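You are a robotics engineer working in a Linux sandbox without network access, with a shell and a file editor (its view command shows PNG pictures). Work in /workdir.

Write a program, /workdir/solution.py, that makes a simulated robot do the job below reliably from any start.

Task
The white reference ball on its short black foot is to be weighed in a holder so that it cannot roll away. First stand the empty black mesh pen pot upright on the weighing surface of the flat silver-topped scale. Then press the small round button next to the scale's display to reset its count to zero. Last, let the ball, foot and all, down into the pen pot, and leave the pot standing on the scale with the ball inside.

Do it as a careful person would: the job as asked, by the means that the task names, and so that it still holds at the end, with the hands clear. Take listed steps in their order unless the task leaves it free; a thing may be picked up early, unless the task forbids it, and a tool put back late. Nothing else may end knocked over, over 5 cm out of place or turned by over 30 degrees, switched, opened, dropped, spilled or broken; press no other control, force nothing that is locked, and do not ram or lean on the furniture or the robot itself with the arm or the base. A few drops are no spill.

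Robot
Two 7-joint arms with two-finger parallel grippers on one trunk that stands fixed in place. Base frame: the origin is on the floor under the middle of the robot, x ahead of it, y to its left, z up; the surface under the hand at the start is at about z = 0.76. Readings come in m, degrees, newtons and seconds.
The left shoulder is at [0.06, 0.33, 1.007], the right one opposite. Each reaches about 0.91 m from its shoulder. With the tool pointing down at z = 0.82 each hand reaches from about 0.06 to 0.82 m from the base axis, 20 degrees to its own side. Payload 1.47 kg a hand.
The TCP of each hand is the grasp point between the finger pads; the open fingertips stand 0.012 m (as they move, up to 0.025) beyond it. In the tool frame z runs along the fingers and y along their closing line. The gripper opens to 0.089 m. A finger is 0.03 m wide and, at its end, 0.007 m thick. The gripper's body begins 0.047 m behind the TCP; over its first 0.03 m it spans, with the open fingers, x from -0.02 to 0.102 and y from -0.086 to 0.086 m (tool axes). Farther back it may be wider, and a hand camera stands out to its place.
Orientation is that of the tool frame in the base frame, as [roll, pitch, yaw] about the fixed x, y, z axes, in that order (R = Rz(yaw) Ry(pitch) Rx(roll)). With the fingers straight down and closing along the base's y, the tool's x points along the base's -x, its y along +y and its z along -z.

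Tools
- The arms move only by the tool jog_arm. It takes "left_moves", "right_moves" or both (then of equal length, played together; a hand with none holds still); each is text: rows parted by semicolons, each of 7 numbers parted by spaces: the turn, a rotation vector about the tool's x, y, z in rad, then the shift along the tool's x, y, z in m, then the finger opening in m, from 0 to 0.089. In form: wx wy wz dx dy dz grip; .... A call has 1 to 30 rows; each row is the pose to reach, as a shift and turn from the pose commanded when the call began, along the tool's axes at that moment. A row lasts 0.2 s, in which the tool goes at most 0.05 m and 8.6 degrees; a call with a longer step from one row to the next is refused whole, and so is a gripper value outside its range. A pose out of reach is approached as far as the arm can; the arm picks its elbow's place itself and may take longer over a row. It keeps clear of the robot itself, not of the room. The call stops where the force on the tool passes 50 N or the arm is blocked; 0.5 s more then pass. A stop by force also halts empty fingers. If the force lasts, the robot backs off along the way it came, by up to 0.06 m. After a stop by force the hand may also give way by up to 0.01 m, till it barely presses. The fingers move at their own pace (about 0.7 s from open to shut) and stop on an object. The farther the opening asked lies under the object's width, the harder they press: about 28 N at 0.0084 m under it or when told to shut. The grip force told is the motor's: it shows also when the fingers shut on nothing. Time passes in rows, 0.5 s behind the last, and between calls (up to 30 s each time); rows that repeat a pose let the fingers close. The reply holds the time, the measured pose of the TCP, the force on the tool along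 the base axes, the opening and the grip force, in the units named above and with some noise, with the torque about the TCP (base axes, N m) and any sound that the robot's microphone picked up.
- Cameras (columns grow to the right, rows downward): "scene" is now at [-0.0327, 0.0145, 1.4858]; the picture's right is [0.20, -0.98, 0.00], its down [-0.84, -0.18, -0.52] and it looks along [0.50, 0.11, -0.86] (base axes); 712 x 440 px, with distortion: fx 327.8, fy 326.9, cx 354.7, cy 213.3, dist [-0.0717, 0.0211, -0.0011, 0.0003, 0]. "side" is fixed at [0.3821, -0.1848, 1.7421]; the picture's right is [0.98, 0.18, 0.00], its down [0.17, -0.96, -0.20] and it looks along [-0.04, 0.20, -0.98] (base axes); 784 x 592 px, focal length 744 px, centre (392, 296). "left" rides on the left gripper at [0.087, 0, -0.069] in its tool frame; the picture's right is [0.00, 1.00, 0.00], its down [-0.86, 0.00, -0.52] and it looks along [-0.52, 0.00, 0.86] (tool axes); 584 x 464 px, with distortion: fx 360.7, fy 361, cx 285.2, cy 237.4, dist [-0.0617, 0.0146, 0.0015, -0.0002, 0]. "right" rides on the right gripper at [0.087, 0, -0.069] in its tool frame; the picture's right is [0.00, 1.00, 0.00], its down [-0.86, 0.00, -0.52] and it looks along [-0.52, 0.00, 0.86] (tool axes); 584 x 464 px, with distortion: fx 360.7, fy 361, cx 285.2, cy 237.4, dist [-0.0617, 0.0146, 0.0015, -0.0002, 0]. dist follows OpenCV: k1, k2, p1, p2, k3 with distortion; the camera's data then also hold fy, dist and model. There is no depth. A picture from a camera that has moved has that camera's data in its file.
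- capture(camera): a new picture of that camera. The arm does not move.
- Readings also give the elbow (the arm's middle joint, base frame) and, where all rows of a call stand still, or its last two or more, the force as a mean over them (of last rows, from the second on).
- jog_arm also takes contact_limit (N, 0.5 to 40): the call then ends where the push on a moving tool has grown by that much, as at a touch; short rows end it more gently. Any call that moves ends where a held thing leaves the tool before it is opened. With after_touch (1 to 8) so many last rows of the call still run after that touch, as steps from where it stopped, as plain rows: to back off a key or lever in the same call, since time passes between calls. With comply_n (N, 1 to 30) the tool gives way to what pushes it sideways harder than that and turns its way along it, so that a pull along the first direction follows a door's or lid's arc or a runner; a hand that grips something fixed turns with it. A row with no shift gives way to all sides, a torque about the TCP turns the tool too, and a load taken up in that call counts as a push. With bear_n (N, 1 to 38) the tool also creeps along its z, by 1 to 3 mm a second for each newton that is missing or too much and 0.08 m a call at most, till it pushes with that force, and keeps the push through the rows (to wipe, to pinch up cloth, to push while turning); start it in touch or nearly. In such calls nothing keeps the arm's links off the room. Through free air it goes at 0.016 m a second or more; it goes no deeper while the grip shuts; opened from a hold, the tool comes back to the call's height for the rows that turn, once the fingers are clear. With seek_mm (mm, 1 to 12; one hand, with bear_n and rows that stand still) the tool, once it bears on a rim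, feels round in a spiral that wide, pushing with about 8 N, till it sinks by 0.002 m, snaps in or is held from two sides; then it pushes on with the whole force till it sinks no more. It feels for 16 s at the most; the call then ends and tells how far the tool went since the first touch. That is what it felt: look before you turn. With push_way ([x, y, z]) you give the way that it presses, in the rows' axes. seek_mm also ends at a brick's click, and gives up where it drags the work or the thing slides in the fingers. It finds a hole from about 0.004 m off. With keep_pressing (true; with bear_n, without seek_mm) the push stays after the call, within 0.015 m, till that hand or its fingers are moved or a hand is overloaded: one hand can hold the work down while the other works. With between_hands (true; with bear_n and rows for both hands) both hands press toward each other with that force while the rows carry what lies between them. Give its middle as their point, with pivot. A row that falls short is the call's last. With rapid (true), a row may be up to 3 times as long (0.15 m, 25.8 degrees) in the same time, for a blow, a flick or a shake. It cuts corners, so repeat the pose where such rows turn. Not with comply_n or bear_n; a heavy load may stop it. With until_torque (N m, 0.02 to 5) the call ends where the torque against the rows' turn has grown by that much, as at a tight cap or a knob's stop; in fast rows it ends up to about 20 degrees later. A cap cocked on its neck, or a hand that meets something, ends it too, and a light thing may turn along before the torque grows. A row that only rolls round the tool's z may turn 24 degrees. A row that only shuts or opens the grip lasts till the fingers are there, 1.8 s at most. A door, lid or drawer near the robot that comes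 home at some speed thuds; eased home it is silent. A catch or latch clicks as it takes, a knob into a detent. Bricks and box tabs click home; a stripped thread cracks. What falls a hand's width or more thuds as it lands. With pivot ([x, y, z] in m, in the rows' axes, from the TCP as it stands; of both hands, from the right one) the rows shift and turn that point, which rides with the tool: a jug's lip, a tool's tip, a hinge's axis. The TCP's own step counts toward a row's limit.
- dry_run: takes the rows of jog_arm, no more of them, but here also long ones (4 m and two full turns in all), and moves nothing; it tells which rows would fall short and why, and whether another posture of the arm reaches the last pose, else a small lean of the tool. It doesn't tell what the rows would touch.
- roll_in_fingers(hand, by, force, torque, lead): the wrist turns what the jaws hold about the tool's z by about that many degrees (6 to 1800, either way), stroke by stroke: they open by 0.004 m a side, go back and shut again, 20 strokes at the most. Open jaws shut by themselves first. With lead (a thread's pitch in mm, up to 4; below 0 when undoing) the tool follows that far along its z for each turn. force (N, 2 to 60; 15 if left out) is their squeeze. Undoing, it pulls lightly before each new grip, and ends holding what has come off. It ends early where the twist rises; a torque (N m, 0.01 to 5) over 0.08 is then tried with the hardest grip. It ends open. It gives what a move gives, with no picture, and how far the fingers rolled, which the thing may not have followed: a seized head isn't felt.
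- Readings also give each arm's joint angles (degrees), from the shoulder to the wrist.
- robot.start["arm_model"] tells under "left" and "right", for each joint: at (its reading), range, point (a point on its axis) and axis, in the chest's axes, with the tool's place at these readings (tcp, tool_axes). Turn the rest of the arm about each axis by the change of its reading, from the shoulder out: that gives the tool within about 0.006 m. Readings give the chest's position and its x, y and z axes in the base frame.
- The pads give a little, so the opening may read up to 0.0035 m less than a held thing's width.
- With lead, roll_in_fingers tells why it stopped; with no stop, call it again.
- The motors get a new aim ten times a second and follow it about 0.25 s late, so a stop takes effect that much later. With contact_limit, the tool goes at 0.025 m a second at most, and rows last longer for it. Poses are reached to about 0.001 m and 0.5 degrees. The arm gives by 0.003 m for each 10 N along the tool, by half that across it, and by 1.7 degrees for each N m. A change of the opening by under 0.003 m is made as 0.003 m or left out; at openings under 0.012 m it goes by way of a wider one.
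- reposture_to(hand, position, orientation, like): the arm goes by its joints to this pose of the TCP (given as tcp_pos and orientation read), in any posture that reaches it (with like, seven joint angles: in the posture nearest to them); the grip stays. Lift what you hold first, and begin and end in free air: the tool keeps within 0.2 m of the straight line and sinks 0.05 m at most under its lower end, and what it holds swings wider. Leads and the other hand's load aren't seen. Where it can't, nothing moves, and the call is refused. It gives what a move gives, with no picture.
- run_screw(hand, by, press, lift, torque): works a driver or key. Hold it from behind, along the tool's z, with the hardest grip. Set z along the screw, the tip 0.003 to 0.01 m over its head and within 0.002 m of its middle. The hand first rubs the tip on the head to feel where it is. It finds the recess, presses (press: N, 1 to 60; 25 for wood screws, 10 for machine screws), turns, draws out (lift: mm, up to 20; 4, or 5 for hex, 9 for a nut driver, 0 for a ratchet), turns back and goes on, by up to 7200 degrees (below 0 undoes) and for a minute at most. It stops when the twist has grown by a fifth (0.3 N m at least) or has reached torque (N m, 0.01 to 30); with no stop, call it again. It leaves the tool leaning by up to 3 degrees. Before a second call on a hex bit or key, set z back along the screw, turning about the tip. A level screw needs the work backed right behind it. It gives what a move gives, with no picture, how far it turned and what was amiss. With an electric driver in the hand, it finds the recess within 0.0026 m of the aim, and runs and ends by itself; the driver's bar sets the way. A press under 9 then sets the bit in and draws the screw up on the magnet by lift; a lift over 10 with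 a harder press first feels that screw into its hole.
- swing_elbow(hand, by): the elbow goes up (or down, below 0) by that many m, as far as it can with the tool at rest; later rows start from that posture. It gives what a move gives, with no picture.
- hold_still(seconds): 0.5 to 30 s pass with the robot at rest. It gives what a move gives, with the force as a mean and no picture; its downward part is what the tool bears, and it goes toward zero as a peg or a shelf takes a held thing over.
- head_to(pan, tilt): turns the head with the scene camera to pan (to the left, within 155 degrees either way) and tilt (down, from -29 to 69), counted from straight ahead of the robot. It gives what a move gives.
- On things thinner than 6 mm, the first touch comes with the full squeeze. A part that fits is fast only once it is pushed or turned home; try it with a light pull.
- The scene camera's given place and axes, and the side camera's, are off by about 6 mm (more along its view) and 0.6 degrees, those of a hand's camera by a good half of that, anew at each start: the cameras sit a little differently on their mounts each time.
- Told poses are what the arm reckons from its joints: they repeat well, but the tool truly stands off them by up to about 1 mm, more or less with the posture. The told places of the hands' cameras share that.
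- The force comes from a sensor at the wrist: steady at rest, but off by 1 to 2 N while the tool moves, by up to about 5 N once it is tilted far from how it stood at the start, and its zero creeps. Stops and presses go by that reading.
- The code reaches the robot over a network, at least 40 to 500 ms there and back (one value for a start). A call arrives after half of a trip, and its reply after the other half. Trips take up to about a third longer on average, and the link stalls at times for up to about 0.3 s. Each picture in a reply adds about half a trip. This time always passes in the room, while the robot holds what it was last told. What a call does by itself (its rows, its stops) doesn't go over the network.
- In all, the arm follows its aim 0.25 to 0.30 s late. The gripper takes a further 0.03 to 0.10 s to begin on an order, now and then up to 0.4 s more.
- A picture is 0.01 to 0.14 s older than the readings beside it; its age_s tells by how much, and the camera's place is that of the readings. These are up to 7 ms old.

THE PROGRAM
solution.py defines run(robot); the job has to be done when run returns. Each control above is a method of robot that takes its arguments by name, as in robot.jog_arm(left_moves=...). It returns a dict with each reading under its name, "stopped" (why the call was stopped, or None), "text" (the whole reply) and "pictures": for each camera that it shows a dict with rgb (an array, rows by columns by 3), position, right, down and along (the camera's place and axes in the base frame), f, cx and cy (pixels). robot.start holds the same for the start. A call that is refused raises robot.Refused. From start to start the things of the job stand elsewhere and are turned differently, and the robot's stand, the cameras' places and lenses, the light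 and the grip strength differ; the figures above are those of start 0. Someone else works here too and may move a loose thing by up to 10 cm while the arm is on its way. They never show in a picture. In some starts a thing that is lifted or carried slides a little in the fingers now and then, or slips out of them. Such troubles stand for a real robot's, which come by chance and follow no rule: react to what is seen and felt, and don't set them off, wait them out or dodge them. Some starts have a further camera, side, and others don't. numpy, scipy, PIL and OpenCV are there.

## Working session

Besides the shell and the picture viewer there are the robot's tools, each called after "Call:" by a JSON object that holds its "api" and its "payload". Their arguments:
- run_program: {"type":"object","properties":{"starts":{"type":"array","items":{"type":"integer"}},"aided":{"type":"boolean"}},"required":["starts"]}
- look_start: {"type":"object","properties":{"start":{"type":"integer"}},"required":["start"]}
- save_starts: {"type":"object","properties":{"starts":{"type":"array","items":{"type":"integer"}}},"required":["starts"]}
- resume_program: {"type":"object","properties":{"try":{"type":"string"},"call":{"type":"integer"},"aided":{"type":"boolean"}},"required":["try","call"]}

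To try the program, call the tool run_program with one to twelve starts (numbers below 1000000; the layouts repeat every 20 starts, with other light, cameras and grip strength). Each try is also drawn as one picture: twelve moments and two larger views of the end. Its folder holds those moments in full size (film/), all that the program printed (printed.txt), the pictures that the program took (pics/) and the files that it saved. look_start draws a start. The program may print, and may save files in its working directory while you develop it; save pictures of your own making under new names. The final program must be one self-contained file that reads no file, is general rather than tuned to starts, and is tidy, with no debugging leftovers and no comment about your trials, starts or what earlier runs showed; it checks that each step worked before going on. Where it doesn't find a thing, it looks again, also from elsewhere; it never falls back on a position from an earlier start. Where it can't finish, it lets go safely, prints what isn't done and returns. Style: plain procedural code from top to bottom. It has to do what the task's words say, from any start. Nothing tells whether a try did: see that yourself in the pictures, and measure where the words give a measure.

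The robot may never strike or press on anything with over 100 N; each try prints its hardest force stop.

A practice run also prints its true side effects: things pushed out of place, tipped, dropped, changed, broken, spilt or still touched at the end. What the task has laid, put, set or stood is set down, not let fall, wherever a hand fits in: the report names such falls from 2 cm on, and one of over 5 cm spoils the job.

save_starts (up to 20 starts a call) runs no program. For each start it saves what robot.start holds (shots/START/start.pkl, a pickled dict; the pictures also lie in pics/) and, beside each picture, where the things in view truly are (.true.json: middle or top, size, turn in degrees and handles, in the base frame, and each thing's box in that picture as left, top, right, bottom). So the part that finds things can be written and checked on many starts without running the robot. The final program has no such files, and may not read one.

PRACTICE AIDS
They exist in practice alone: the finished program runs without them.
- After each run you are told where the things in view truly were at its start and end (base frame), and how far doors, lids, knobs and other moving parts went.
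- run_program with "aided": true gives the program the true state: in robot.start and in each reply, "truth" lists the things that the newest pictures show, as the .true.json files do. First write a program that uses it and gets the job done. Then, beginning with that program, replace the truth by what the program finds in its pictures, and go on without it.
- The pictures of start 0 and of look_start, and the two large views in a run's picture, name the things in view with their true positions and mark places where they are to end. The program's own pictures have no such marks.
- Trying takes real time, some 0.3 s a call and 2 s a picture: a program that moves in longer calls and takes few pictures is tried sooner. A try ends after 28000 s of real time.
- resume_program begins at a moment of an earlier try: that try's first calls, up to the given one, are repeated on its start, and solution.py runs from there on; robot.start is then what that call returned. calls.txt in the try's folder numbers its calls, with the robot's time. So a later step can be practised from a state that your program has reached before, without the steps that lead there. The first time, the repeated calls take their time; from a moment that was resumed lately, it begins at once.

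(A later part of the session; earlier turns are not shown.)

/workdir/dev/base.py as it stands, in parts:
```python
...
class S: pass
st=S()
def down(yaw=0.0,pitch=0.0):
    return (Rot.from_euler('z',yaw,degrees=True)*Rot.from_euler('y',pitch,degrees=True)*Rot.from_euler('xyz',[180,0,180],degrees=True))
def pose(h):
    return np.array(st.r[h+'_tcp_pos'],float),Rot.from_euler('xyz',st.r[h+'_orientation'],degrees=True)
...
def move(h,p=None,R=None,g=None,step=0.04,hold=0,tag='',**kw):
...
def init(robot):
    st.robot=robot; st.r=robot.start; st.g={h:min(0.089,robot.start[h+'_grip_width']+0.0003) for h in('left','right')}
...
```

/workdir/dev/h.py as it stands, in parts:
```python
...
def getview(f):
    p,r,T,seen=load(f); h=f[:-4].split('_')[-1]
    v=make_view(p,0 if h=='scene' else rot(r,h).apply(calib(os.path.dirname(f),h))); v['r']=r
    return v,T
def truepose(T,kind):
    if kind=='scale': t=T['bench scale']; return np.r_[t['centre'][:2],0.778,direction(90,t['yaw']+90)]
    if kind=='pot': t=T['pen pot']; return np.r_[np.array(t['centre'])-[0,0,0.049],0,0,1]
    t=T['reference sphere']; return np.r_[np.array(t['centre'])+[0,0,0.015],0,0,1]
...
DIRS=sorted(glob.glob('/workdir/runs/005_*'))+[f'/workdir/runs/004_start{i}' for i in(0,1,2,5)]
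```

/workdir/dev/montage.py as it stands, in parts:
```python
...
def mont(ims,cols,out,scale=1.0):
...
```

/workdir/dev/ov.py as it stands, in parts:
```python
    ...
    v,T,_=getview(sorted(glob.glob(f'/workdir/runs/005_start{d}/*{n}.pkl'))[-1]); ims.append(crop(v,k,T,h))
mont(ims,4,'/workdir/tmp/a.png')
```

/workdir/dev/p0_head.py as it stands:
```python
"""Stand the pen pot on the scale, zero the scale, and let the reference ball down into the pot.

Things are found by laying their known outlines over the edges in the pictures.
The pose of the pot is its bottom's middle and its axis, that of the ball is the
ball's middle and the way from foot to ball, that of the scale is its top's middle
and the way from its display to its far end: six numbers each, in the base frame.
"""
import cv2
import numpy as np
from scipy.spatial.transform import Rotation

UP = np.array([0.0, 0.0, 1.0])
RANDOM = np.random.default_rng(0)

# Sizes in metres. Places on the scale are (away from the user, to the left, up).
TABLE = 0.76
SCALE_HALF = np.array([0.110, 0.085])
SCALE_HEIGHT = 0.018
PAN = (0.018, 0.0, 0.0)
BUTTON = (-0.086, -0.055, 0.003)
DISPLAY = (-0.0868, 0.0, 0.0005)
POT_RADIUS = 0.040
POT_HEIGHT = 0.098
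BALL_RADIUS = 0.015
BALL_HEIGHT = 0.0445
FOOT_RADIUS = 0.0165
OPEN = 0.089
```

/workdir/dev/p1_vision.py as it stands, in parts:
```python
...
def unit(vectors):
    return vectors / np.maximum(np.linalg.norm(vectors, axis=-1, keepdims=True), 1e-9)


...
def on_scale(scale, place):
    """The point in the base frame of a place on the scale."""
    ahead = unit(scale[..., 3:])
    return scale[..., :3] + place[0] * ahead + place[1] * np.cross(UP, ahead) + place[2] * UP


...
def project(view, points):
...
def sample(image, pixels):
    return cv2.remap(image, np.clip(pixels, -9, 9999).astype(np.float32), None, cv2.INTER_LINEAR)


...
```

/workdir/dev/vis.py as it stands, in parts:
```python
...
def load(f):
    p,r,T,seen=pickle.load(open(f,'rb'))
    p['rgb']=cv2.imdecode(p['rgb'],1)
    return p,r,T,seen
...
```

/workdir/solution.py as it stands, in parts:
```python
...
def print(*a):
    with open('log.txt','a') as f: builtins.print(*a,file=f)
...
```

```bash
cd /workdir && cat dev/h.py dev/base.py dev/e3.py dev/vis.py dev/montage.py dev/acc2.py
```

```text
import sys,os,glob,pickle,time; sys.path.insert(0,'/workdir/dev')
exec(open('/workdir/dev/p0_head.py').read()+open('/workdir/dev/p1_vision.py').read())
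from vis import load,loadstart,mont
np.set_printoptions(precision=3,suppress=True,linewidth=200)
def rot(r,h): return Rotation.from_euler('xyz',r[h+'_orientation'],degrees=True)
def calib(d,h):
    f=f'{d}/cal2_{h}.npy'
    if not os.path.exists(f):
        p,r,T,_=load(sorted(glob.glob(f'{d}/*survey_{h}.pkl'))[0]); s,x=camera_shift(p,np.array(r[h+'_tcp_pos']),rot(r,h),r[h+'_grip_width']); np.save(f,np.r_[x,s])
    return np.load(f)[:3]
def getview(f):
    p,r,T,seen=load(f); h=f[:-4].split('_')[-1]
    v=make_view(p,0 if h=='scene' else rot(r,h).apply(calib(os.path.dirname(f),h))); v['r']=r
    return v,T
def truepose(T,kind):
    if kind=='scale': t=T['bench scale']; return np.r_[t['centre'][:2],0.778,direction(90,t['yaw']+90)]
    if kind=='pot': t=T['pen pot']; return np.r_[np.array(t['centre'])-[0,0,0.049],0,0,1]
    t=T['reference sphere']; return np.r_[np.array(t['centre'])+[0,0,0.015],0,0,1]
OUT=dict(scale=scale_outline,pot=pot_outline,ball=ball_outline)
def draw(v,outline,P,z=1.0,im=None):
    if im is None: im=cv2.resize(v['rgb'].astype(np.uint8),None,fx=z,fy=z,interpolation=cv2.INTER_CUBIC)
    for l,c,s,seen in outline(v,np.array([P],float)):
        for u in project(v,l[0]): cv2.circle(im,(int((u[0]+.5)*z),int((u[1]+.5)*z)),1,(255,0,0) if s>0 else (0,200,0),-1)
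    return im
DIRS=sorted(glob.glob('/workdir/runs/005_*'))+[f'/workdir/runs/004_start{i}' for i in(0,1,2,5)]
import numpy as np, cv2, pickle
from scipy.spatial.transform import Rotation as Rot
class S: pass
st=S()
def down(yaw=0.0,pitch=0.0):
    return (Rot.from_euler('z',yaw,degrees=True)*Rot.from_euler('y',pitch,degrees=True)*Rot.from_euler('xyz',[180,0,180],degrees=True))
def pose(h):
    return np.array(st.r[h+'_tcp_pos'],float),Rot.from_euler('xyz',st.r[h+'_orientation'],degrees=True)
def show(tag,h):
    r=st.r
    print(tag,r['clock'],r[h+'_tcp_pos'],'F',r[h+'_contact_force'],'w',r[h+'_grip_width'],r[h+'_gripper_force'],(r['stopped'] or '')[:110],[l for l in r['text'].split('\n') if ':' not in l or 'sound' in l or 'heard' in l][:3] if not r['stopped'] else '')
def move(h,p=None,R=None,g=None,step=0.04,hold=0,tag='',**kw):
    p0,R0=pose(h)
    p=p0 if p is None else np.array(p,float); R=R0 if R is None else R
    if g is not None: st.g[h]=g
    d=R0.inv().apply(p-p0); w=(R0.inv()*R).as_rotvec()
    n=int(max(1,np.ceil(np.linalg.norm(d)/step),np.ceil(np.degrees(np.linalg.norm(w))/7.5)))
    n=min(n,30-hold)
    rows=[np.r_[w*k/n,d*k/n,st.g[h]] for k in range(1,n+1)]
    rows+= [rows[-1]]*hold
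    st.r=st.robot.jog_arm(**{h+'_moves':';'.join(' '.join('%.5f'%v for v in r) for r in rows)},**kw)
    show('move '+tag,h)
    return st.r
def cap(c,name=None):
    r=st.robot.capture(camera=c)
    p=r['pictures'][c]
    if name:
        pickle.dump((p,{k:v for k,v in r.items() if k!='pictures'}),open(name+'.pkl','wb'))
    return p
def init(robot):
    st.robot=robot; st.r=robot.start; st.g={h:min(0.089,robot.start[h+'_grip_width']+0.0003) for h in('left','right')}
def truth(r):
    t=r['truth']
    t=t['things'] if isinstance(t,dict) and 'things' in t else t
    return {x['name']:x for x in t}
N=[0]; T={}
import builtins
def print(*a):
    with open('log.txt','a') as f: builtins.print(*a,file=f)
def look(c,name):
    r=st.robot.capture(camera=c)
    p=r['pictures'][c]; N[0]+=1
    t=truth(r)
    for k,v in t.items():
        if k in T and 'centre' in v and k in('pen pot','reference sphere','bench scale') and (np.linalg.norm(np.array(v['centre'])-T[k]['centre'])>0.0025 or v.get('tilt')!=T[k].get('tilt')):
            print('   TRUTH',name,k,T[k]['centre'],'->',v['centre'],'tilt',v.get('tilt'))
    T.update(t)
    q=dict(p); q['rgb']=cv2.imencode('.png',p['rgb'])[1]
    pickle.dump((q,{k:v for k,v in st.r.items() if k not in('pictures','truth')},dict(T),list(t)),open('%02d_%s_%s.pkl'%(N[0],name,c),'wb'))
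def P(n): return np.array(T[n]['centre'] if 'centre' in T[n] else T[n]['top'])
def lost():
    if st.r['left_grip_width']>0.025 and 'left' not in (st.r['stopped'] or ''): return False
    print('LOST',st.r['text'])
    look('left','lost'); look('scene','lost')
    p=pose('left')[0]; move('left',[p[0],p[1],1.0],g=0.089,hold=1); look('left','lost'); look('scene','lost'); return True
def run(robot):
    init(robot)
    T.update(truth(robot.start))
    robot.head_to(pan=0,tilt=55)
    move('left',[0.36,0.22,1.10],down(0),tag='surveyL')
    move('right',[0.36,-0.22,1.10],down(0),tag='surveyR')
    look('left','survey'); look('right','survey'); look('scene','survey')
    for attempt in range(4):
        for k in range(4):
            pot=P('pen pot')
            move('right',[pot[0],pot[1],0.96],down(0),g=0.089,tag='pot96'); look('right','pot96')
            pot=P('pen pot')
            move('right',[pot[0],pot[1],0.89],down(0),tag='pot885'); look('right','pot885')
            if np.linalg.norm(P('pen pot')-pot)<0.002: break
        if T['pen pot']['tilt']>8: return
        z=pot[2]+0.019
        move('right',[pot[0],pot[1],z],down(0),step=0.01,contact_limit=5,tag='potdown'); look('right','potdown')
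        move('right',g=0.068,hold=3,tag='potgrip'); look('right','potgrip')
        z+=0.809-pot[2]+0.035
        move('right',[pot[0],pot[1],z],step=0.02,hold=3,tag='potlift'); look('right','potheld')
        pan=P('bench scale pan')
        if P('pen pot')[2]>0.832:
            move('right',[pan[0],pan[1],z],step=0.02,hold=3,contact_limit=2,tag='potcarry'); look('right','potover')
        if st.r['stopped'] or P('pen pot')[2]<0.82:
            move('right',g=0.089,hold=1); move('right',pose('right')[0]+[0,0,0.1]); look('right','lost'); look('scene','lost'); continue
        move('right',[pan[0],pan[1],z-0.025],step=0.003,contact_limit=3,tag='potset')
        move('right',g=0.089,hold=1,tag='potopen')
        move('right',[pan[0],pan[1],0.96],tag='potup'); look('right','potset')
        break
    btn=P('bench scale tare button')
    move('right',[btn[0],btn[1]+0.055,0.95],tag='btn95'); look('right','btn95')
    btn=P('bench scale tare button')
    move('right',[btn[0]-0.02,btn[1],0.86],tag='btn87'); look('right','btn87')
    btn=P('bench scale tare button')
    move('right',[btn[0],btn[1],0.815],g=0,tag='btn815')
    move('right',[btn[0],btn[1],0.795],step=0.002,contact_limit=6,tag='press')
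    move('right',[btn[0]-0.02,btn[1],0.86],tag='btnup'); look('right','btnafter')
    move('right',[0.36,-0.25,1.05],g=0.089,tag='park')
    for attempt in range(3):
        for k in range(3):
            ball=P('reference sphere')
            move('left',[ball[0]-0.05,ball[1],0.92],g=0.089,tag='ball92'); look('left','ball92')
            ball=P('reference sphere')
            move('left',[ball[0],ball[1],0.85],g=0.089,tag='ball85'); look('left','ball85')
            if np.linalg.norm(P('reference sphere')-ball)<0.002: break
        if T['reference sphere']['tilt']>5: return
        move('left',[ball[0],ball[1],0.8225],g=0.05,step=0.01,tag='balldown'); look('left','balldown')
        move('left',g=0.02,hold=1,tag='ballgrip')
        pot=P('pen pot')
        move('left',[ball[0],ball[1],0.85],step=0.02,hold=2,tag='balllift'); look('left','ballheld')
        if lost(): continue
        u=ball[:2]-pot[:2]; u=pot[:2]+u/np.linalg.norm(u)*0.135
        move('left',[u[0],u[1],0.85],step=0.03,hold=2,tag='ballcarry'); look('left','ballnear')
        if lost(): continue
        move('left',[u[0],u[1],0.955],step=0.03,hold=2,tag='ballraise'); look('left','ballraised')
        if lost(): continue
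        move('left',[pot[0],pot[1],0.955],step=0.03,hold=2,tag='ballover'); look('left','ballover')
        if lost(): continue
        pot=P('pen pot')
        move('left',[pot[0],pot[1],0.875],step=0.02,tag='ballin')
        move('left',[pot[0],pot[1],0.84],step=0.003,contact_limit=2,tag='balltouch'); look('left','balltouch')
        move('left',pose('left')[0]+[0,0,0.003],tag='ballback')
        move('left',g=0.033,hold=1,tag='ballopen'); look('left','ballopen')
        move('left',[pot[0],pot[1],0.95],step=0.02,tag='ballout'); look('left','ballout')
        move('left',[pot[0]-0.03,pot[1],1.0],g=0.089,step=0.02,tag='end'); look('left','end')
        break
import numpy as np, cv2, pickle, glob, json, sys
from scipy.spatial.transform import Rotation as Rot
sys.path.insert(0,'/workdir/dev')
from montage import mont
def load(f):
    p,r,T,seen=pickle.load(open(f,'rb'))
    p['rgb']=cv2.imdecode(p['rgb'],1)
    return p,r,T,seen
def loadstart(i):
    s=pickle.load(open(f'/workdir/shots/{i}/start.pkl','rb')); T={}
    for f in glob.glob(f'/workdir/shots/{i}/pics/*.true.json'):
        for t in json.load(open(f))['things']: T[t['name']]=t
    return s,T
def proj(p,P):
    d=np.asarray(P)-p['position']; z=d@p['along']; x=d@p['right']/z; y=d@p['down']/z
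    k1,k2,p1,p2,k3=p.get('dist',np.zeros(5)); r=x*x+y*y; s=1+k1*r+k2*r*r+k3*r**3
    return np.stack([p['f']*(x*s+2*p1*x*y+p2*(r+2*x*x))+p['cx'],p.get('fy',p['f'])*(y*s+p1*(r+2*y*y)+2*p2*x*y)+p['cy']],-1)
def rect(p,c,half,res):
    a=np.arange(-half[0],half[0]+1e-9,res); b=np.arange(-half[1],half[1]+1e-9,res)
    P=np.stack(np.broadcast_arrays(c[0]-a[:,None],c[1]-b[None,:],c[2]),-1)
    uv=proj(p,P).astype(np.float32)
    return cv2.remap(p['rgb'],uv[...,0],uv[...,1],cv2.INTER_CUBIC)
import pickle,sys,cv2,numpy as np
def mont(ims,cols,out,scale=1.0):
    h=max(i.shape[0] for i in ims); w=max(i.shape[1] for i in ims)
    rows=(len(ims)+cols-1)//cols
    M=np.zeros((rows*h,cols*w,3),np.uint8)
    for k,i in enumerate(ims):
        if i.ndim==2: i=np.dstack([i]*3)
        M[k//cols*h:k//cols*h+i.shape[0],k%cols*w:k%cols*w+i.shape[1]]=i
    if scale!=1: M=cv2.resize(M,None,fx=scale,fy=scale,interpolation=cv2.INTER_AREA if scale<1 else cv2.INTER_CUBIC)
    cv2.imwrite(out,M[...,::-1])
if __name__=='__main__':
    for cam in ['scene','left','right']:
        for part,rng in enumerate([range(1,10),range(10,19)]):
            ims=[]
            for i in rng:
                s=pickle.load(open(f'shots/{i}/start.pkl','rb'))
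                im=s['pictures'][cam]['rgb'].copy()
                cv2.putText(im,str(i),(10,30),0,1,(255,0,0),2)
                ims.append(im)
            mont(ims,3,f'tmp/m_{cam}{part}.png')
from h import *
print([np.load(f'{d}/cal2_{h}.npy')[3].round(2) for d in DIRS for h in('left','right') if calib(d,h) is not None][:6])
for kind,name in[('scale','survey_right'),('scale','survey_left'),('scale','btn95_right'),('scale','btn87_right'),('pot','pot96_right'),('pot','pot885_right'),('pot','potdown_right'),('pot','potheld_right'),('pot','potset_right'),('pot','btn95_right'),('pot','ballover_left'),('pot','end_left'),('ball','ball92_left'),('ball','ball85_left'),('ball','balldown_left'),('ball','ballheld_left'),('ball','end_left')]:
  line_=f'{kind} {name}'
  for sp in ([0.004,0.004,0,0,0,0],[0.004,0.004,0.003,0.05,0.05,0]):
    if kind=='scale': sp=sp[:3]+[0,0.02,0]
    E=[];S=[]
    for d in DIRS:
        fs=sorted(glob.glob(f'{d}/*{name}.pkl'))
        if not fs: continue
        v,T=getview(fs[0 if 'survey' in name else -1])
        if kind=='pot' and T['pen pot']['tilt']>1 or kind=='ball' and T['reference sphere']['tilt']>1: continue
        P0=truepose(T,kind); s,x=refine([v],OUT[kind],P0+np.array([0.003,-0.003,0,0,0,0]),sp)
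        E.append(np.r_[(x-P0)[:3]*1000,angle_between(x[3:],P0[3:])]);S.append(s)
    E=np.array(E); f=lambda a:' '.join('%.1f'%x for x in a)
    line_+=f' | mean {f(E.mean(0))} sd {f(E.std(0)[:3])} max {f(abs(E).max(0))} s {min(S):.2f} {np.mean(S):.2f}'
  print(line_)
```

```bash
cd /workdir && ls runs/005_start8 runs/005_start13 | head -120; cat > dev/m1.py <<'E'
from h import *
d='/workdir/runs/005_start6'
ims=[]
for f in sorted(glob.glob(d+'/*.pkl')):
    p,r,T,_=load(f); im=cv2.resize(p['rgb'],(584,464)); cv2.putText(im,os.path.basename(f),(5,25),0,0.8,(255,0,0),2); ims.append(im)
mont(ims,5,'/workdir/tmp/a.png',0.65)
E
cd dev && python m1.py
```

```text
runs/005_start13:
01_survey_left.pkl
02_survey_right.pkl
03_survey_scene.pkl
04_pot96_right.pkl
05_pot885_right.pkl
06_potdown_right.pkl
07_potgrip_right.pkl
08_potheld_right.pkl
09_potover_right.pkl
10_lost_right.pkl
11_lost_scene.pkl
12_pot96_right.pkl
13_pot885_right.pkl
cal2_left.npy
cal2_right.npy
cal_right.npy
calls.txt
film
film.png
log.txt
pics
printed.txt
solution.py

runs/005_start8:
01_survey_left.pkl
02_survey_right.pkl
03_survey_scene.pkl
04_pot96_right.pkl
05_pot885_right.pkl
06_potdown_right.pkl
07_potgrip_right.pkl
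08_potheld_right.pkl
09_potover_right.pkl
10_potset_right.pkl
11_btn95_right.pkl
12_btn87_right.pkl
13_btnafter_right.pkl
14_ball92_left.pkl
15_ball85_left.pkl
16_balldown_left.pkl
17_ballheld_left.pkl
18_ballnear_left.pkl
19_ballraised_left.pkl
20_lost_left.pkl
21_lost_scene.pkl
22_lost_left.pkl
23_lost_scene.pkl
24_ball92_left.pkl
25_ball85_left.pkl
cal2_left.npy
cal2_right.npy
cal_left.npy
cal_right.npy
calls.txt
film
film.png
log.txt
pics
printed.txt
solution.py
```

View /workdir/tmp/a.png

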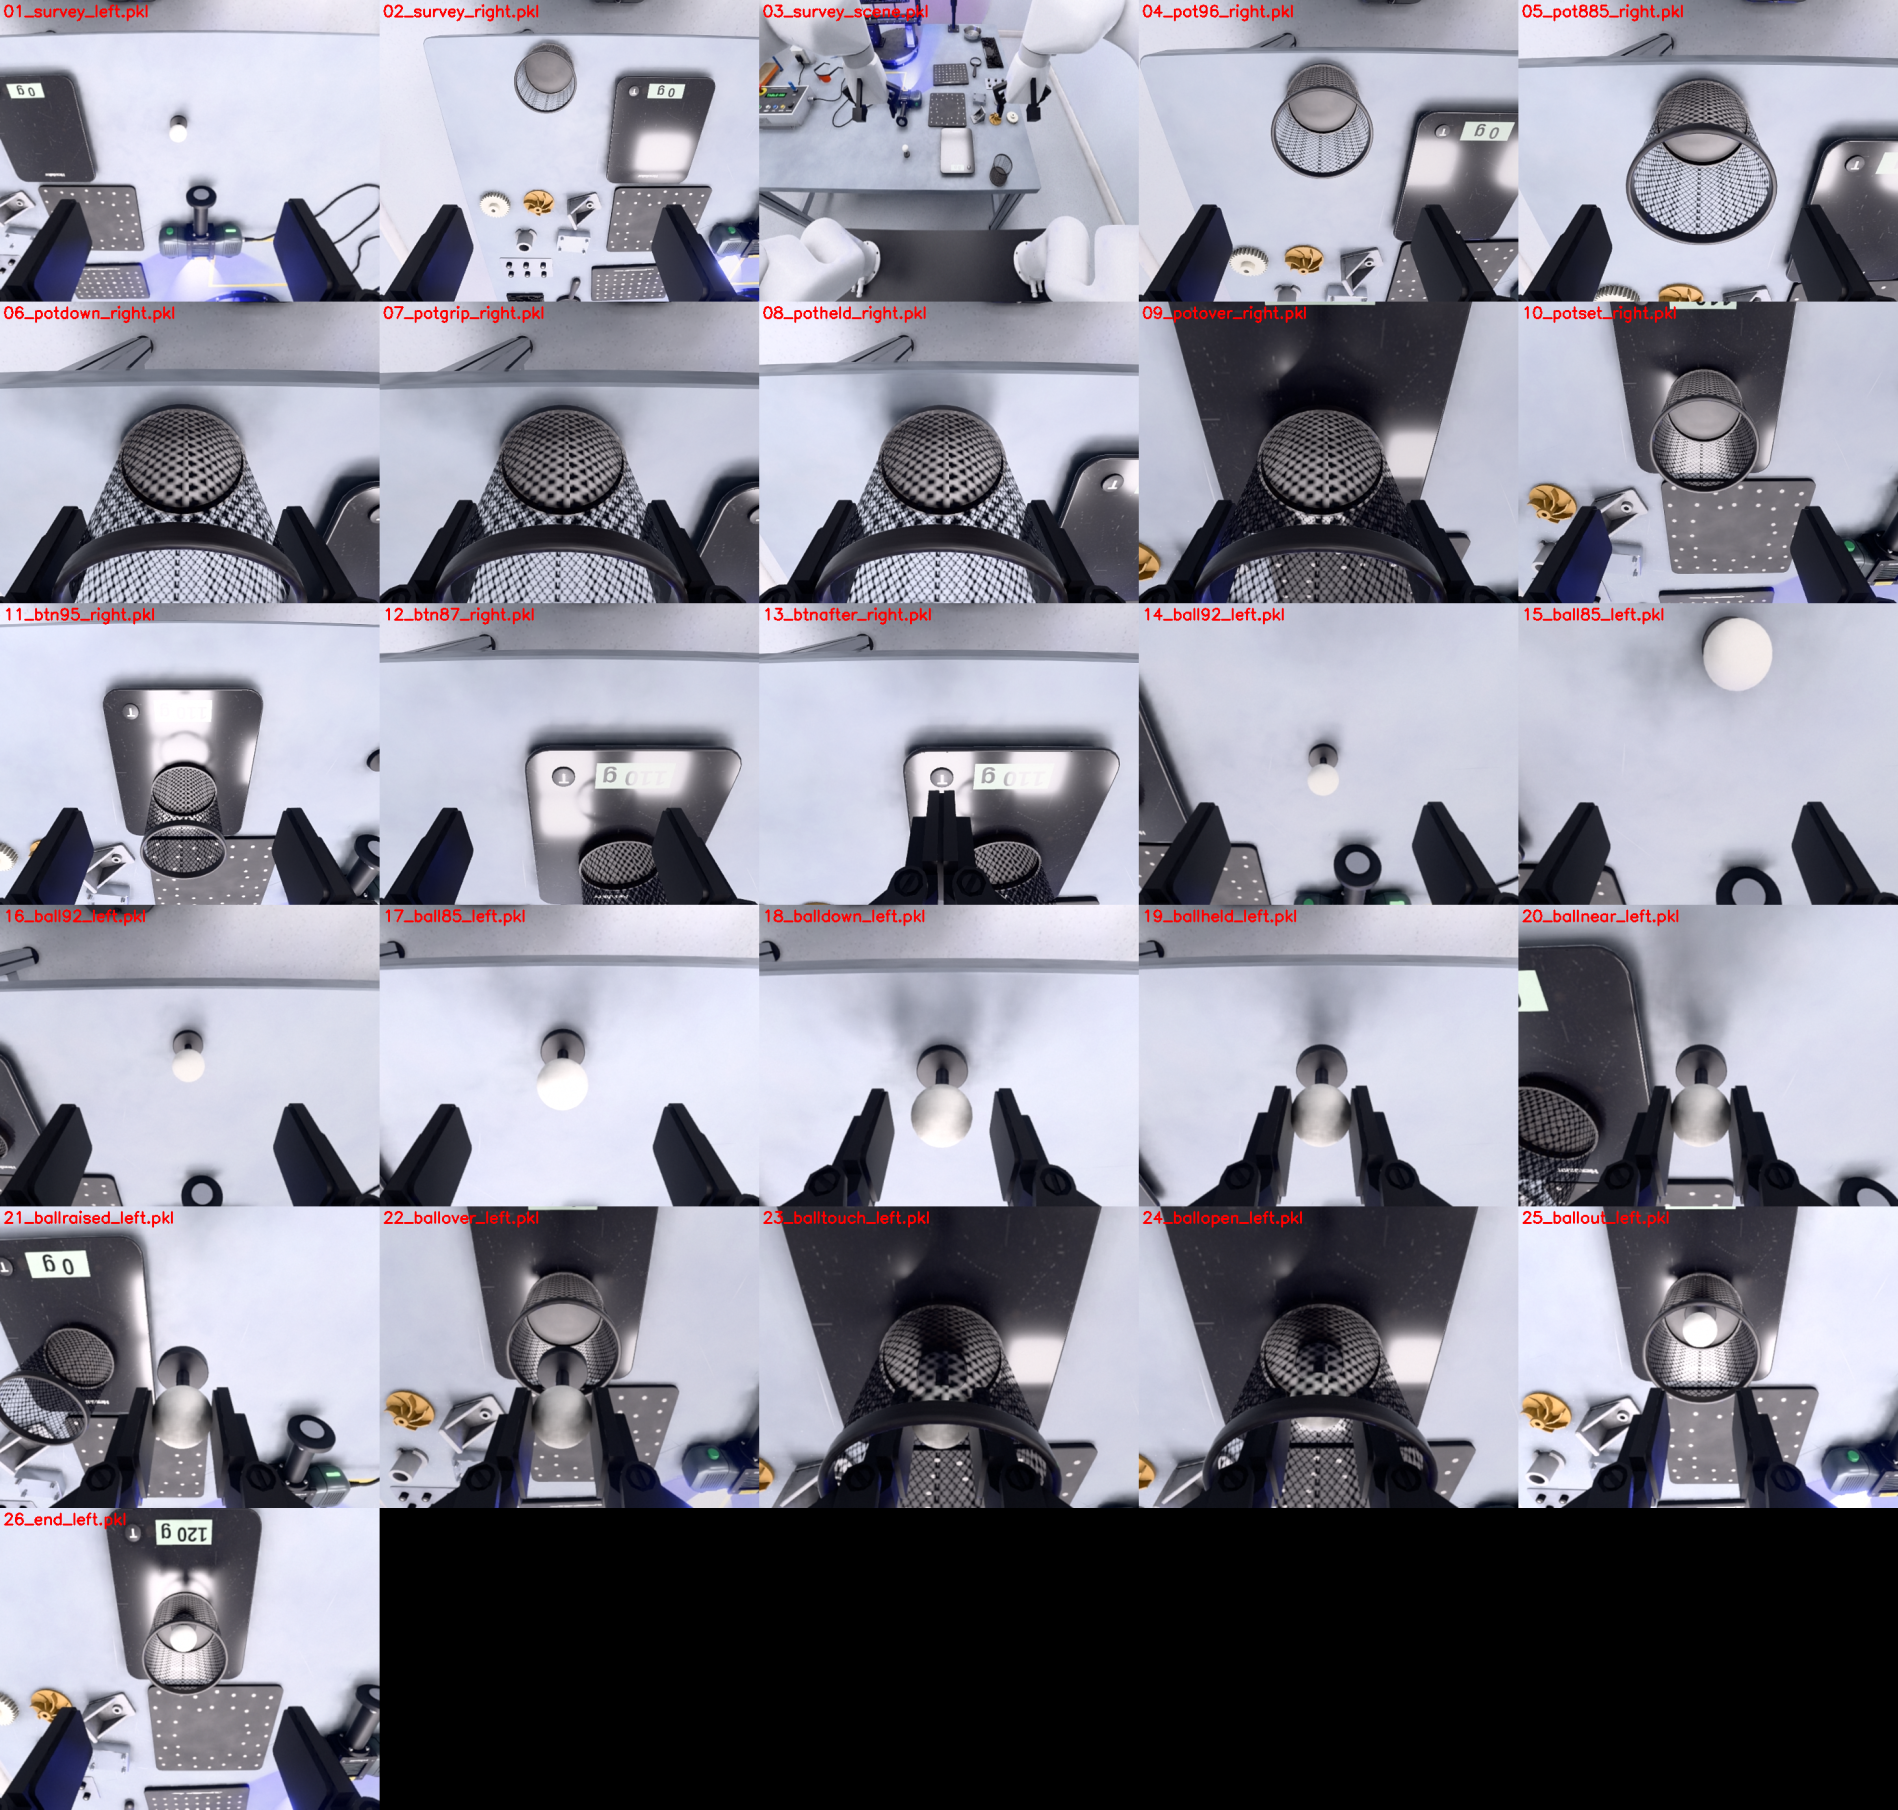

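View /workdir/start0/pics/000_scene.png

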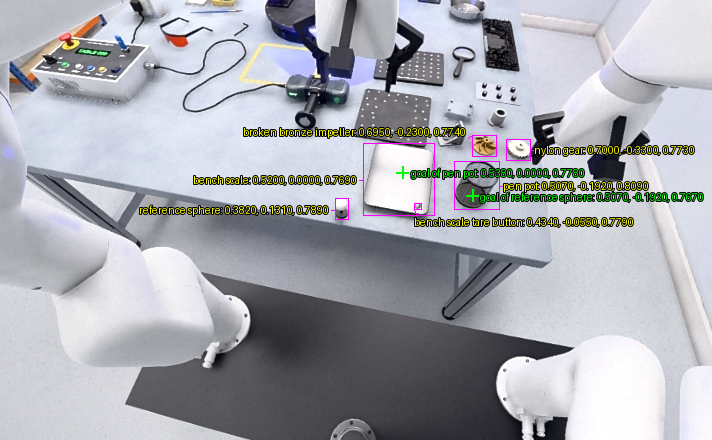

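```bash
cd /workdir/dev && cat > m2.py <<'E'
from h import *
def disp(v,S,res=0.0005):
    a,b=np.meshgrid(np.arange(0.016,-0.016,-res),np.arange(0.034,-0.034,-res),indexing='ij')
    ahead=unit(S[3:]); P=on_scale(S,DISPLAY)+a[...,None]*ahead+b[...,None]*np.cross(UP,ahead)
    return sample(v['rgb'],project(v,P)).astype(np.uint8)
ims=[]
for d in DIRS:
    for name in ['survey_right','survey_left','survey_scene','btn95_right','btn87_right','btnafter_right','ballraised_left','end_left']:
        fs=sorted(glob.glob(f'{d}/*{name}.pkl'))
        if not fs: ims.append(np.zeros((64,136,3),np.uint8)); continue
        v,T=getview(fs[-1]); im=disp(v,truepose(T,'scale')).copy()
        cv2.putText(im,'%.1f'%v['r']['clock'],(0,10),0,0.35,(255,0,0),1); ims.append(im)
mont(ims,8,'/workdir/tmp/a.png',1.3)
E
python m2.py; cat ../runs/005_start6/log.txt | cut -c1-170 | sed -n 10,22p
```

```text
   TRUTH potover pen pot [0.353, -0.245, 0.844] -> [0.488, -0.049, 0.844] tilt 0
move potset 27.4 [0.4886, -0.0497, 0.8461] F [0.2, 0.0, 0.3] w 0.0783 20.8 stopped in row 8 (right hand): the force on the tool changed by as much as was asked; the comma
move potopen 28.6 [0.4886, -0.0497, 0.8461] F [-0.3, -0.2, 0.1] w 0.0889 0.1  []
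move potup 29.8 [0.4878, -0.0513, 0.9606] F [0.0, 0.2, 0.7] w 0.0889 0.0  []
   TRUTH potset pen pot [0.488, -0.049, 0.844] -> [0.489, -0.049, 0.827] tilt 0
move btn95 31.3 [0.3833, -0.0488, 0.9493] F [0.0, 0.2, -0.1] w 0.0889 0.0  []
move btn87 32.6 [0.3638, -0.1052, 0.8606] F [0.3, 0.1, -0.1] w 0.0889 0.0  []
move btn815 34.0 [0.3843, -0.105, 0.8146] F [0.0, 0.0, 0.1] w 0.0 17.3  []
move press 36.4 [0.3848, -0.1052, 0.8027] F [-0.4, -0.4, 2.1] w 0.0 15.0 stopped in row 9 (right hand): the force on the tool changed by as much as was asked; the command
move btnup 37.4 [0.3632, -0.1051, 0.8596] F [0.0, 0.2, -0.2] w 0.0 17.2  []
move park 39.3 [0.3603, -0.2501, 1.05] F [0.2, -0.2, 0.1] w 0.0889 0.0  []
move ball92 41.0 [0.4038, 0.2077, 0.9197] F [0.1, 0.0, -0.1] w 0.0889 0.0  []
move ball85 42.3 [0.4543, 0.2084, 0.8504] F [0.1, -0.1, -0.1] w 0.0889 0.1  []
```

View /workdir/tmp/a.png

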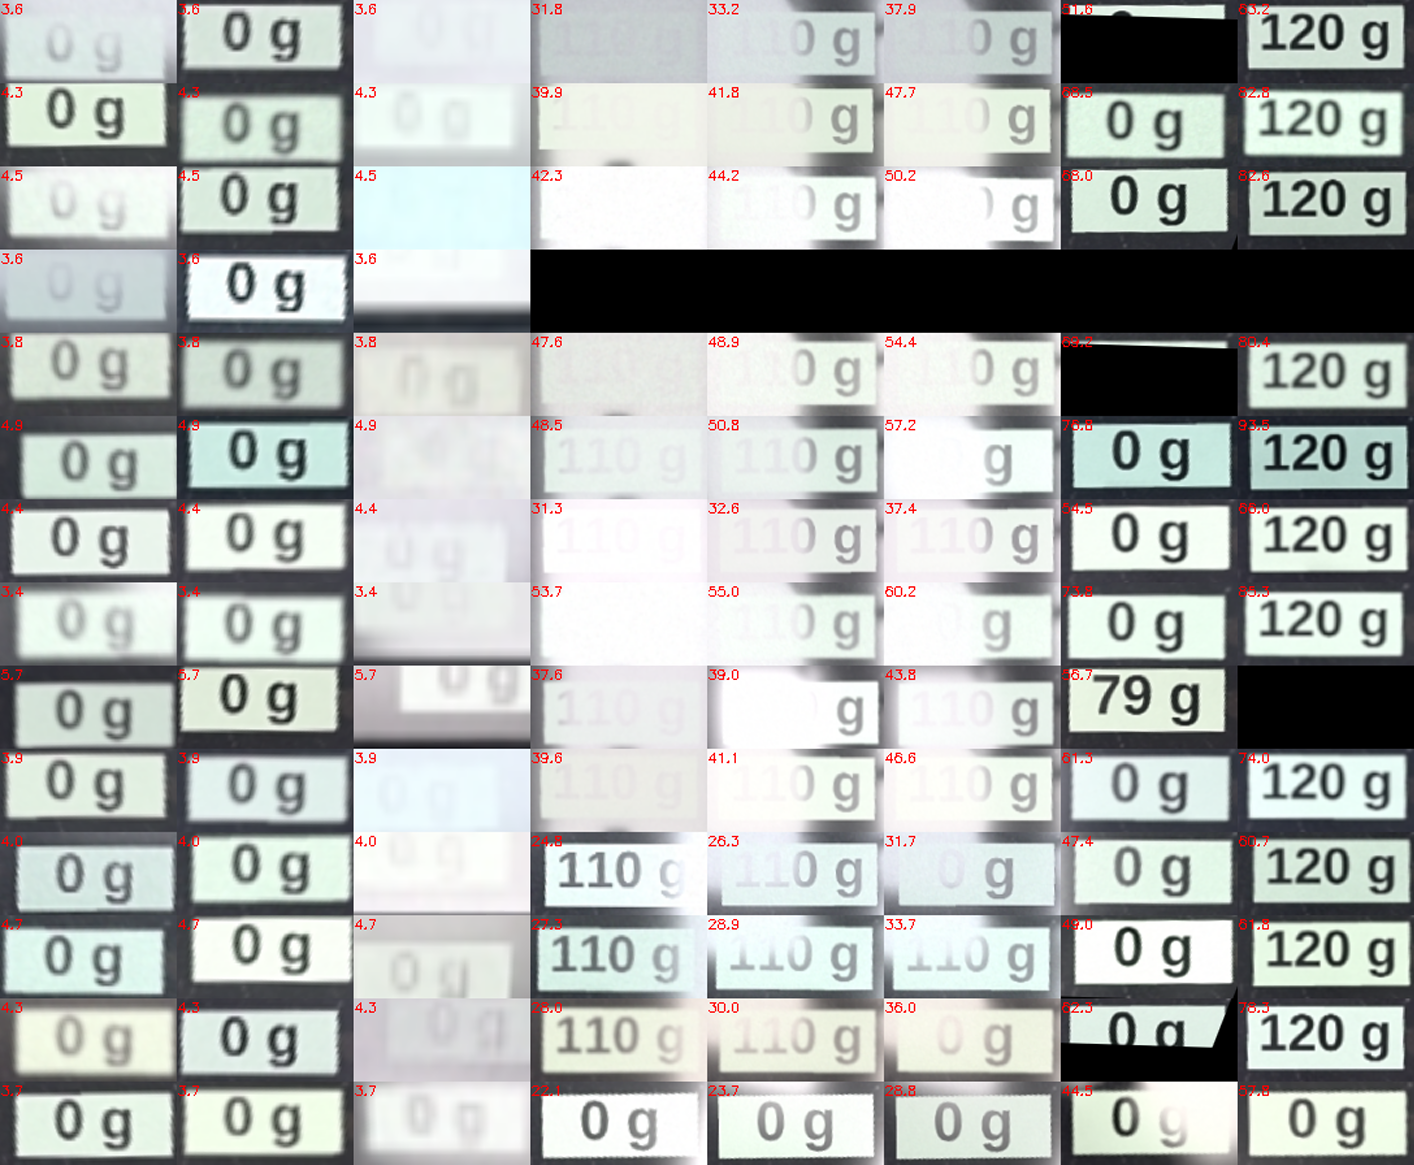

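```bash
cd /workdir && cat > dev/e4.py <<'E'
def run(robot):
    init(robot)
    import builtins
    f=open('log.txt','w')
    def P(*a): builtins.print(*a,file=f); f.flush()
    move('left',[0.36,0.22,1.10],down(0),hold=3)
    P({k:v for k,v in st.r.items() if k not in('pictures','truth')})
    r=robot.hold_still(seconds=0.5); P({k:v for k,v in r.items() if k not in('pictures','truth')})
    P([ (j['range'],j['at']) for j in robot.start['arm_model']['left']['joints']] if 'joints' in robot.start['arm_model']['left'] else robot.start['arm_model']['left'])
    p0,R0=pose('left')
    def rows(goal,yaw,pitch):
        out=[]
        for k in np.linspace(0,1,11)[1:]:
            R=down(yaw*k,pitch*k); p=p0+k*(np.array(goal)-p0)
            out.append(np.r_[(R0.inv()*R).as_rotvec(),R0.inv().apply(p-p0),0.089])
        return ';'.join(' '.join('%.5f'%v for v in r) for r in out)
    r=robot.dry_run(left_moves=rows([0.5,0.2,0.82],0,0)); P(r)
    r=robot.dry_run(left_moves=rows([1.2,0.2,0.82],0,0)); P(r)
    for pitch in (70,20,-45):
        for yaw in range(-60,301,30):
            r=robot.dry_run(left_moves=rows([0.52,0.2,0.81],yaw,pitch)); P(pitch,yaw,r['text'][:230].replace('\n',' | '))
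E
cat dev/base.py dev/e4.py > solution.py
```

```text
(no output)
```

Call:
{"api": "run_program", "payload": {"starts": [0], "aided": true}}

```text
start 0: the program ran to its end; ended at 12 s after 43 calls; force stops 0; side effects: none; picture: runs/006_start0/film.png
truly, at the start (base frame, m): pen pot middle [0.507, -0.192, 0.809], turned -132.0 degrees; bench scale pan top [0.538, 0.0, 0.778], turned -90.0 degrees; bench scale tare button middle [0.434, -0.055, 0.779], slid to -0.0 (shut 0.0, open 0.002); reference sphere middle [0.382, 0.131, 0.789], turned -138.0 degrees; bench scale middle [0.52, 0.0, 0.769], turned -90.0 degrees; broken bronze impeller middle [0.695, -0.23, 0.774], turned -90.0 degrees; nylon gear middle [0.7, -0.33, 0.773], turned -90.0 degrees
truly, at the end (base frame, m): pen pot middle [0.507, -0.192, 0.809], turned -132.0 degrees; bench scale pan top [0.538, 0.0, 0.778], turned -90.0 degrees; bench scale tare button middle [0.434, -0.055, 0.779], slid to -0.0 (shut 0.0, open 0.002); reference sphere middle [0.382, 0.131, 0.789], turned -138.0 degrees; bench scale middle [0.52, 0.0, 0.769], turned -90.0 degrees; broken bronze impeller middle [0.695, -0.23, 0.774], turned -90.0 degrees; nylon gear middle [0.7, -0.33, 0.773], turned -90.0 degrees
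truly, parts that move: bench scale tare button slides from 0 (shut) to 2 (open) mm: -0 at the start, -0 to -0 on the way, -0 at the end
move  2.1 [0.3594, 0.2196, 1.1] F [-0.2, 0.3, 0.3] w 0.0887 0.1  []
```

```bash
cd /workdir && cut -c1-1500 runs/006_start0/log.txt | head -6; cut -c1-200 runs/006_start0/log.txt | tail -n +7
```

```text
{'stopped': None, 'text': "clock: 2.1\nleft_tcp_pos: [0.3594, 0.2196, 1.1]\nleft_orientation: [180.0, 0.0, 179.9]\nleft_contact_force: [-0.2, 0.3, 0.3]\nleft_mean force: [-0.1, 0.58, -0.17]\nleft_moment: [-0.04, -0.04, 0.0]\nleft_grip_width: 0.0887\nleft_gripper_force: 0.1\nleft_joint angles: [41.7, -31.8, -15.2, 123.1, -8.0, 87.9, -151.1]\nleft_elbow: [-0.0141, 0.4139, 1.2832]\nright_tcp_pos: [0.3821, -0.2607, 1.0738]\nright_orientation: [-179.9, 0.0, 180.0]\nright_contact_force: [-0.1, 0.1, 0.0]\nright_mean force: [-0.04, -0.05, 0.03]\nright_moment: [-0.02, -0.01, 0.0]\nright_grip_width: 0.0887\nright_gripper_force: 0.0\nright_joint angles: [73.7, -43.9, -41.1, 124.8, -27.2, 91.0, -139.0]\nright_elbow: [0.0439, -0.5071, 1.2459]\nleft joints allow a turn about the tool's z of: [100.0, -360.0]\nchest position: [0.0001, -0.0001, 1.007]\nchest axes: [[1.0, 0.0, 0.0], [0.0, 1.0, 0.0], [0.0, 0.0, 1.0]]\nhead pan, tilt: [11.8, 59.0]", 'clock': 2.1, 'left_tcp_pos': [0.3594, 0.2196, 1.1], 'left_orientation': [180.0, 0.0, 179.9], 'left_contact_force': [-0.2, 0.3, 0.3], 'left_mean force': [-0.1, 0.58, -0.17], 'left_moment': [-0.04, -0.04, 0.0], 'left_grip_width': 0.0887, 'left_gripper_force': 0.1, 'left_joint angles': [41.7, -31.8, -15.2, 123.1, -8.0, 87.9, -151.1], 'left_elbow': [-0.0141, 0.4139, 1.2832], 'right_tcp_pos': [0.3821, -0.2607, 1.0738], 'right_orientation': [-179.9, 0.0, 180.0], 'right_contact_force': [-0.1, 0.1, 0.0], 'right_mean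 force': [-0.04, -0.05, 0.03], 'right_mome
{'stopped': None, 'text': 'clock: 3.4\nleft_tcp_pos: [0.3594, 0.2196, 1.0999]\nleft_orientation: [180.0, 0.0, 179.9]\nleft_contact_force: [-0.2, 0.1, 0.1]\nleft_mean force: [-0.22, 0.18, 0.1]\nleft_moment: [-0.01, -0.03, 0.0]\nleft_grip_width: 0.0887\nleft_gripper_force: 0.0\nleft_joint angles: [41.7, -31.8, -15.2, 123.1, -7.9, 87.9, -151.1]\nleft_elbow: [-0.0141, 0.4139, 1.2832]\nright_tcp_pos: [0.3821, -0.2608, 1.0738]\nright_orientation: [-180.0, 0.0, 180.0]\nright_contact_force: [-0.1, 0.1, 0.2]\nright_mean force: [-0.11, 0.04, 0.12]\nright_moment: [-0.02, -0.01, 0.0]\nright_grip_width: 0.0887\nright_gripper_force: 0.0\nright_joint angles: [73.7, -43.9, -41.1, 124.8, -27.2, 91.0, -139.0]\nright_elbow: [0.0439, -0.5071, 1.2459]\nchest position: [0.0001, -0.0001, 1.007]\nchest axes: [[1.0, 0.0, 0.0], [0.0, 1.0, 0.0], [0.0, 0.0, 1.0]]\nhead pan, tilt: [11.8, 59.0]', 'clock': 3.4, 'left_tcp_pos': [0.3594, 0.2196, 1.0999], 'left_orientation': [180.0, 0.0, 179.9], 'left_contact_force': [-0.2, 0.1, 0.1], 'left_mean force': [-0.22, 0.18, 0.1], 'left_moment': [-0.01, -0.03, 0.0], 'left_grip_width': 0.0887, 'left_gripper_force': 0.0, 'left_joint angles': [41.7, -31.8, -15.2, 123.1, -7.9, 87.9, -151.1], 'left_elbow': [-0.0141, 0.4139, 1.2832], 'right_tcp_pos': [0.3821, -0.2608, 1.0738], 'right_orientation': [-180.0, 0.0, 180.0], 'right_contact_force': [-0.1, 0.1, 0.2], 'right_mean force': [-0.11, 0.04, 0.12], 'right_moment': [-0.02, -0.01, 0.0], 'right_grip_width': 0.0887, 'right_gr
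{'at': [47.03, -12.44, -8.99, 95.43, -1.92, 96.86, -142.01], 'range': [[-175.0, 175.0], [-116.0, 118.0], [-175.0, 175.0], [-3.0, 181.0], [-175.0, 175.0], [-95.0, 178.0], [-175.0, 175.0]], 'point': [[0.06, 0.33, 0.0], [0.06, 0.33, 0.0], [0.017, 0.3762, 0.2861], [0.0575, 0.3447, 0.2973], [0.3197, 0.143, 0.4151], [0.3197, 0.143, 0.4151], [0.3795, 0.0962, 0.3181]], 'axis': [[0.0, 0.0, -1.0], [0.7317, 0.6816, 0.0], [0.1469, -0.1577, -0.9765], [0.6188, 0.7848, -0.0337], [-0.7821, 0.6116, -0.1195], [0.616, 0.7878, -0.0003], [0.0002, 0.0003, 1.0]], 'slides': [False, False, False, False, False, False, False], 'tcp': [0.3795, 0.0962, 0.1683], 'tool_axes': [[-1.0, 0.0007, 0.0002], [0.0007, 1.0, -0.0003], [-0.0002, -0.0003, -1.0]]}
{'stopped': None, 'text': 'every row is in reach', 'every row is in reach': '', 'truth': [{'name': 'pen pot', 'centre': [0.507, -0.192, 0.809], 'size': [0.08, 0.08, 0.098], 'yaw': -132.0, 'tilt': 0, 'foot_top_z': [0.76, 0.858]}, {'name': 'bench scale pan', 'top': [0.538, 0.0, 0.778], 'size': [0.146, 0.14], 'yaw': -90.0}, {'name': 'bench scale tare button', 'centre': [0.434, -0.055, 0.779], 'handles': [[0.434, -0.055, 0.781]], 'moves': 'slides', 'axis': [0.0, 0.0, -1.0], 'now': -0.0, 'shut_open': [0.0, 0.002]}, {'name': 'reference sphere', 'centre': [0.382, 0.131, 0.789], 'size': [0.032, 0.032, 0.059], 'yaw': -138.0, 'tilt': 0, 'foot_top_z': [0.76, 0.819]}, {'name': 'bench scale', 'centre': [0.52, 0.0, 0.769], 'size': [0.17, 0.22, 0.018], 'yaw': -90.0, 'tilt': 0, 'foot_top_z': [0.76, 0.778]}, {'name': 'broken bronze impeller', 'centre': [0.695, -0.23, 0.774], 'size': [0.07, 0.07, 0.028], 'yaw': -90.0, 'tilt': 0, 'foot_top_z': [0.76, 0.788]}, {'name': 'nylon gear', 'centre': [0.7, -0.33, 0.773], 'size': [0.067, 0.067, 0.026], 'yaw': -90.0, 'tilt': 0, 'foot_top_z':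 [0.76, 0.786]}], 'pictures': {}}
{'stopped': None, 'text': 'left hand would fall short: row 5, 6, 7, 8, 9, 10 (row 5: the arm is stretched; short by 0.044 m and 0.0 degrees; no clear posture reaches the last pose from here)', 'left hand would fall short': 'row 5, 6, 7, 8, 9, 10 (row 5: the arm is stretched; short by 0.044 m and 0.0 degrees; no clear posture reaches the last pose from here)', 'truth': [{'name': 'pen pot', 'centre': [0.507, -0.192, 0.809], 'size': [0.08, 0.08, 0.098], 'yaw': -132.0, 'tilt': 0, 'foot_top_z': [0.76, 0.858]}, {'name': 'bench scale pan', 'top': [0.538, 0.0, 0.778], 'size': [0.146, 0.14], 'yaw': -90.0}, {'name': 'bench scale tare button', 'centre': [0.434, -0.055, 0.779], 'handles': [[0.434, -0.055, 0.781]], 'moves': 'slides', 'axis': [0.0, 0.0, -1.0], 'now': -0.0, 'shut_open': [0.0, 0.002]}, {'name': 'reference sphere', 'centre': [0.382, 0.131, 0.789], 'size': [0.032, 0.032, 0.059], 'yaw': -138.0, 'tilt': 0, 'foot_top_z': [0.76, 0.819]}, {'name': 'bench scale', 'centre': [0.52, 0.0, 0.769], 'size': [0.17, 0.22, 0.018], 'yaw': -90.0, 'tilt': 0, 'foot_top_z': [0.76, 0.778]}, {'name': 'broken bronze impeller', 'centre': [0.695, -0.23, 0.774], 'size': [0.07, 0.07, 0.028], 'yaw': -90.0, 'tilt': 0, 'foot_top_z': [0.76, 0.788]}, {'name': 'nylon gear', 'centre': [0.7, -0.33, 0.773], 'size': [0.067, 0.067, 0.026], 'yaw': -90.0, 'tilt': 0, 'foot_top_z': [0.76, 0.786]}], 'pictures': {}}
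70 -60 left hand would fall short: row 9, 10 (row 9: joint 1, 7 at its end (1 is at the shoulder); short by 0.008 m and 2.0 degrees; another posture of the arm reaches the last pose)
70 -30 left hand would fall short: row 10 (row 10: joint 7 at its end (1 is at the shoulder); short by 0.032 m and 7.0 degrees; no clear posture reaches the last pose from here; it does with the tool 
70 0 left hand would fall short: row 10 (row 10: the arm is stretched; short by 0.026 m and 6.0 degrees; no clear posture reaches the last pose from here; it does with the tool turned by [0.0, -30.0, 
70 30 every row is in reach
70 60 every row is in reach
70 90 every row is in reach
70 120 every row is in reach
70 150 every row is in reach
70 180 every row is in reach
70 210 every row is in reach
70 240 every row is in reach
70 270 left hand would fall short: row 7, 8, 9, 10 (row 7: joint 7 at its end (1 is at the shoulder); short by 0.008 m and 89.0 degrees; another posture of the arm reaches the last pose)
70 300 left hand would fall short: row 6, 7, 8, 9, 10 (row 6: joint 7 at its end (1 is at the shoulder); short by 0.01 m and 99.0 degrees; another posture of the arm reaches the last pose)
20 -60 every row is in reach
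20 -30 every row is in reach
20 0 every row is in reach
20 30 every row is in reach
20 60 every row is in reach
20 90 every row is in reach
20 120 every row is in reach
20 150 every row is in reach
20 180 left hand would fall short: row 10 (row 10: joint 7 at its end (1 is at the shoulder); short by 0.011 m and 114.0 degrees; another posture of the arm reaches the last pose)
20 210 left hand would fall short: row 9, 10 (row 9: joint 7 at its end (1 is at the shoulder); short by 0.01 m and 104.0 degrees; another posture of the arm reaches the last pose)
20 240 left hand would fall short: row 8, 9, 10 (row 8: joint 7 at its end (1 is at the shoulder); short by 0.009 m and 100.0 degrees; another posture of the arm reaches the last pose)
20 270 left hand would fall short: row 7, 8, 9, 10 (row 7: joint 7 at its end (1 is at the shoulder); short by 0.01 m and 101.0 degrees; another posture of the arm reaches the last pose)
20 300 left hand would fall short: row 6, 7, 8, 9, 10 (row 6: joint 7 at its end (1 is at the shoulder); short by 0.011 m and 108.0 degrees; another posture of the arm reaches the last pose)
-45 -60 left hand would fall short: row 10 (row 10: joint 7 at its end (1 is at the shoulder); short by 0.034 m and 8.0 degrees; another posture of the arm reaches the last pose)
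-45 -30 every row is in reach
-45 0 every row is in reach
-45 30 every row is in reach
-45 60 every row is in reach
-45 90 every row is in reach
-45 120 every row is in reach
-45 150 every row is in reach
-45 180 left hand would fall short: row 10 (row 10: joint 2, 7 at its end (1 is at the shoulder); short by 0.013 m and 124.0 degrees; another posture of the arm reaches the last pose)
-45 210 left hand would fall short: row 9, 10 (row 9: joint 2, 7 at its end (1 is at the shoulder); short by 0.012 m and 113.0 degrees; another posture of the arm reaches the last pose)
-45 240 left hand would fall short: row 8, 9, 10 (row 8: joint 2, 7 at its end (1 is at the shoulder); short by 0.012 m and 107.0 degrees; another posture of the arm reaches the last pose)
-45 270 left hand would fall short: row 7, 8, 9, 10 (row 7: joint 2, 7 at its end (1 is at the shoulder); short by 0.012 m and 107.0 degrees; another posture of the arm reaches the last pose)
-45 300 left hand would fall short: row 6, 7, 8, 9, 10 (row 6: joint 2, 7 at its end (1 is at the shoulder); short by 0.013 m and 111.0 degrees; another posture of the arm reaches the last pose)
```

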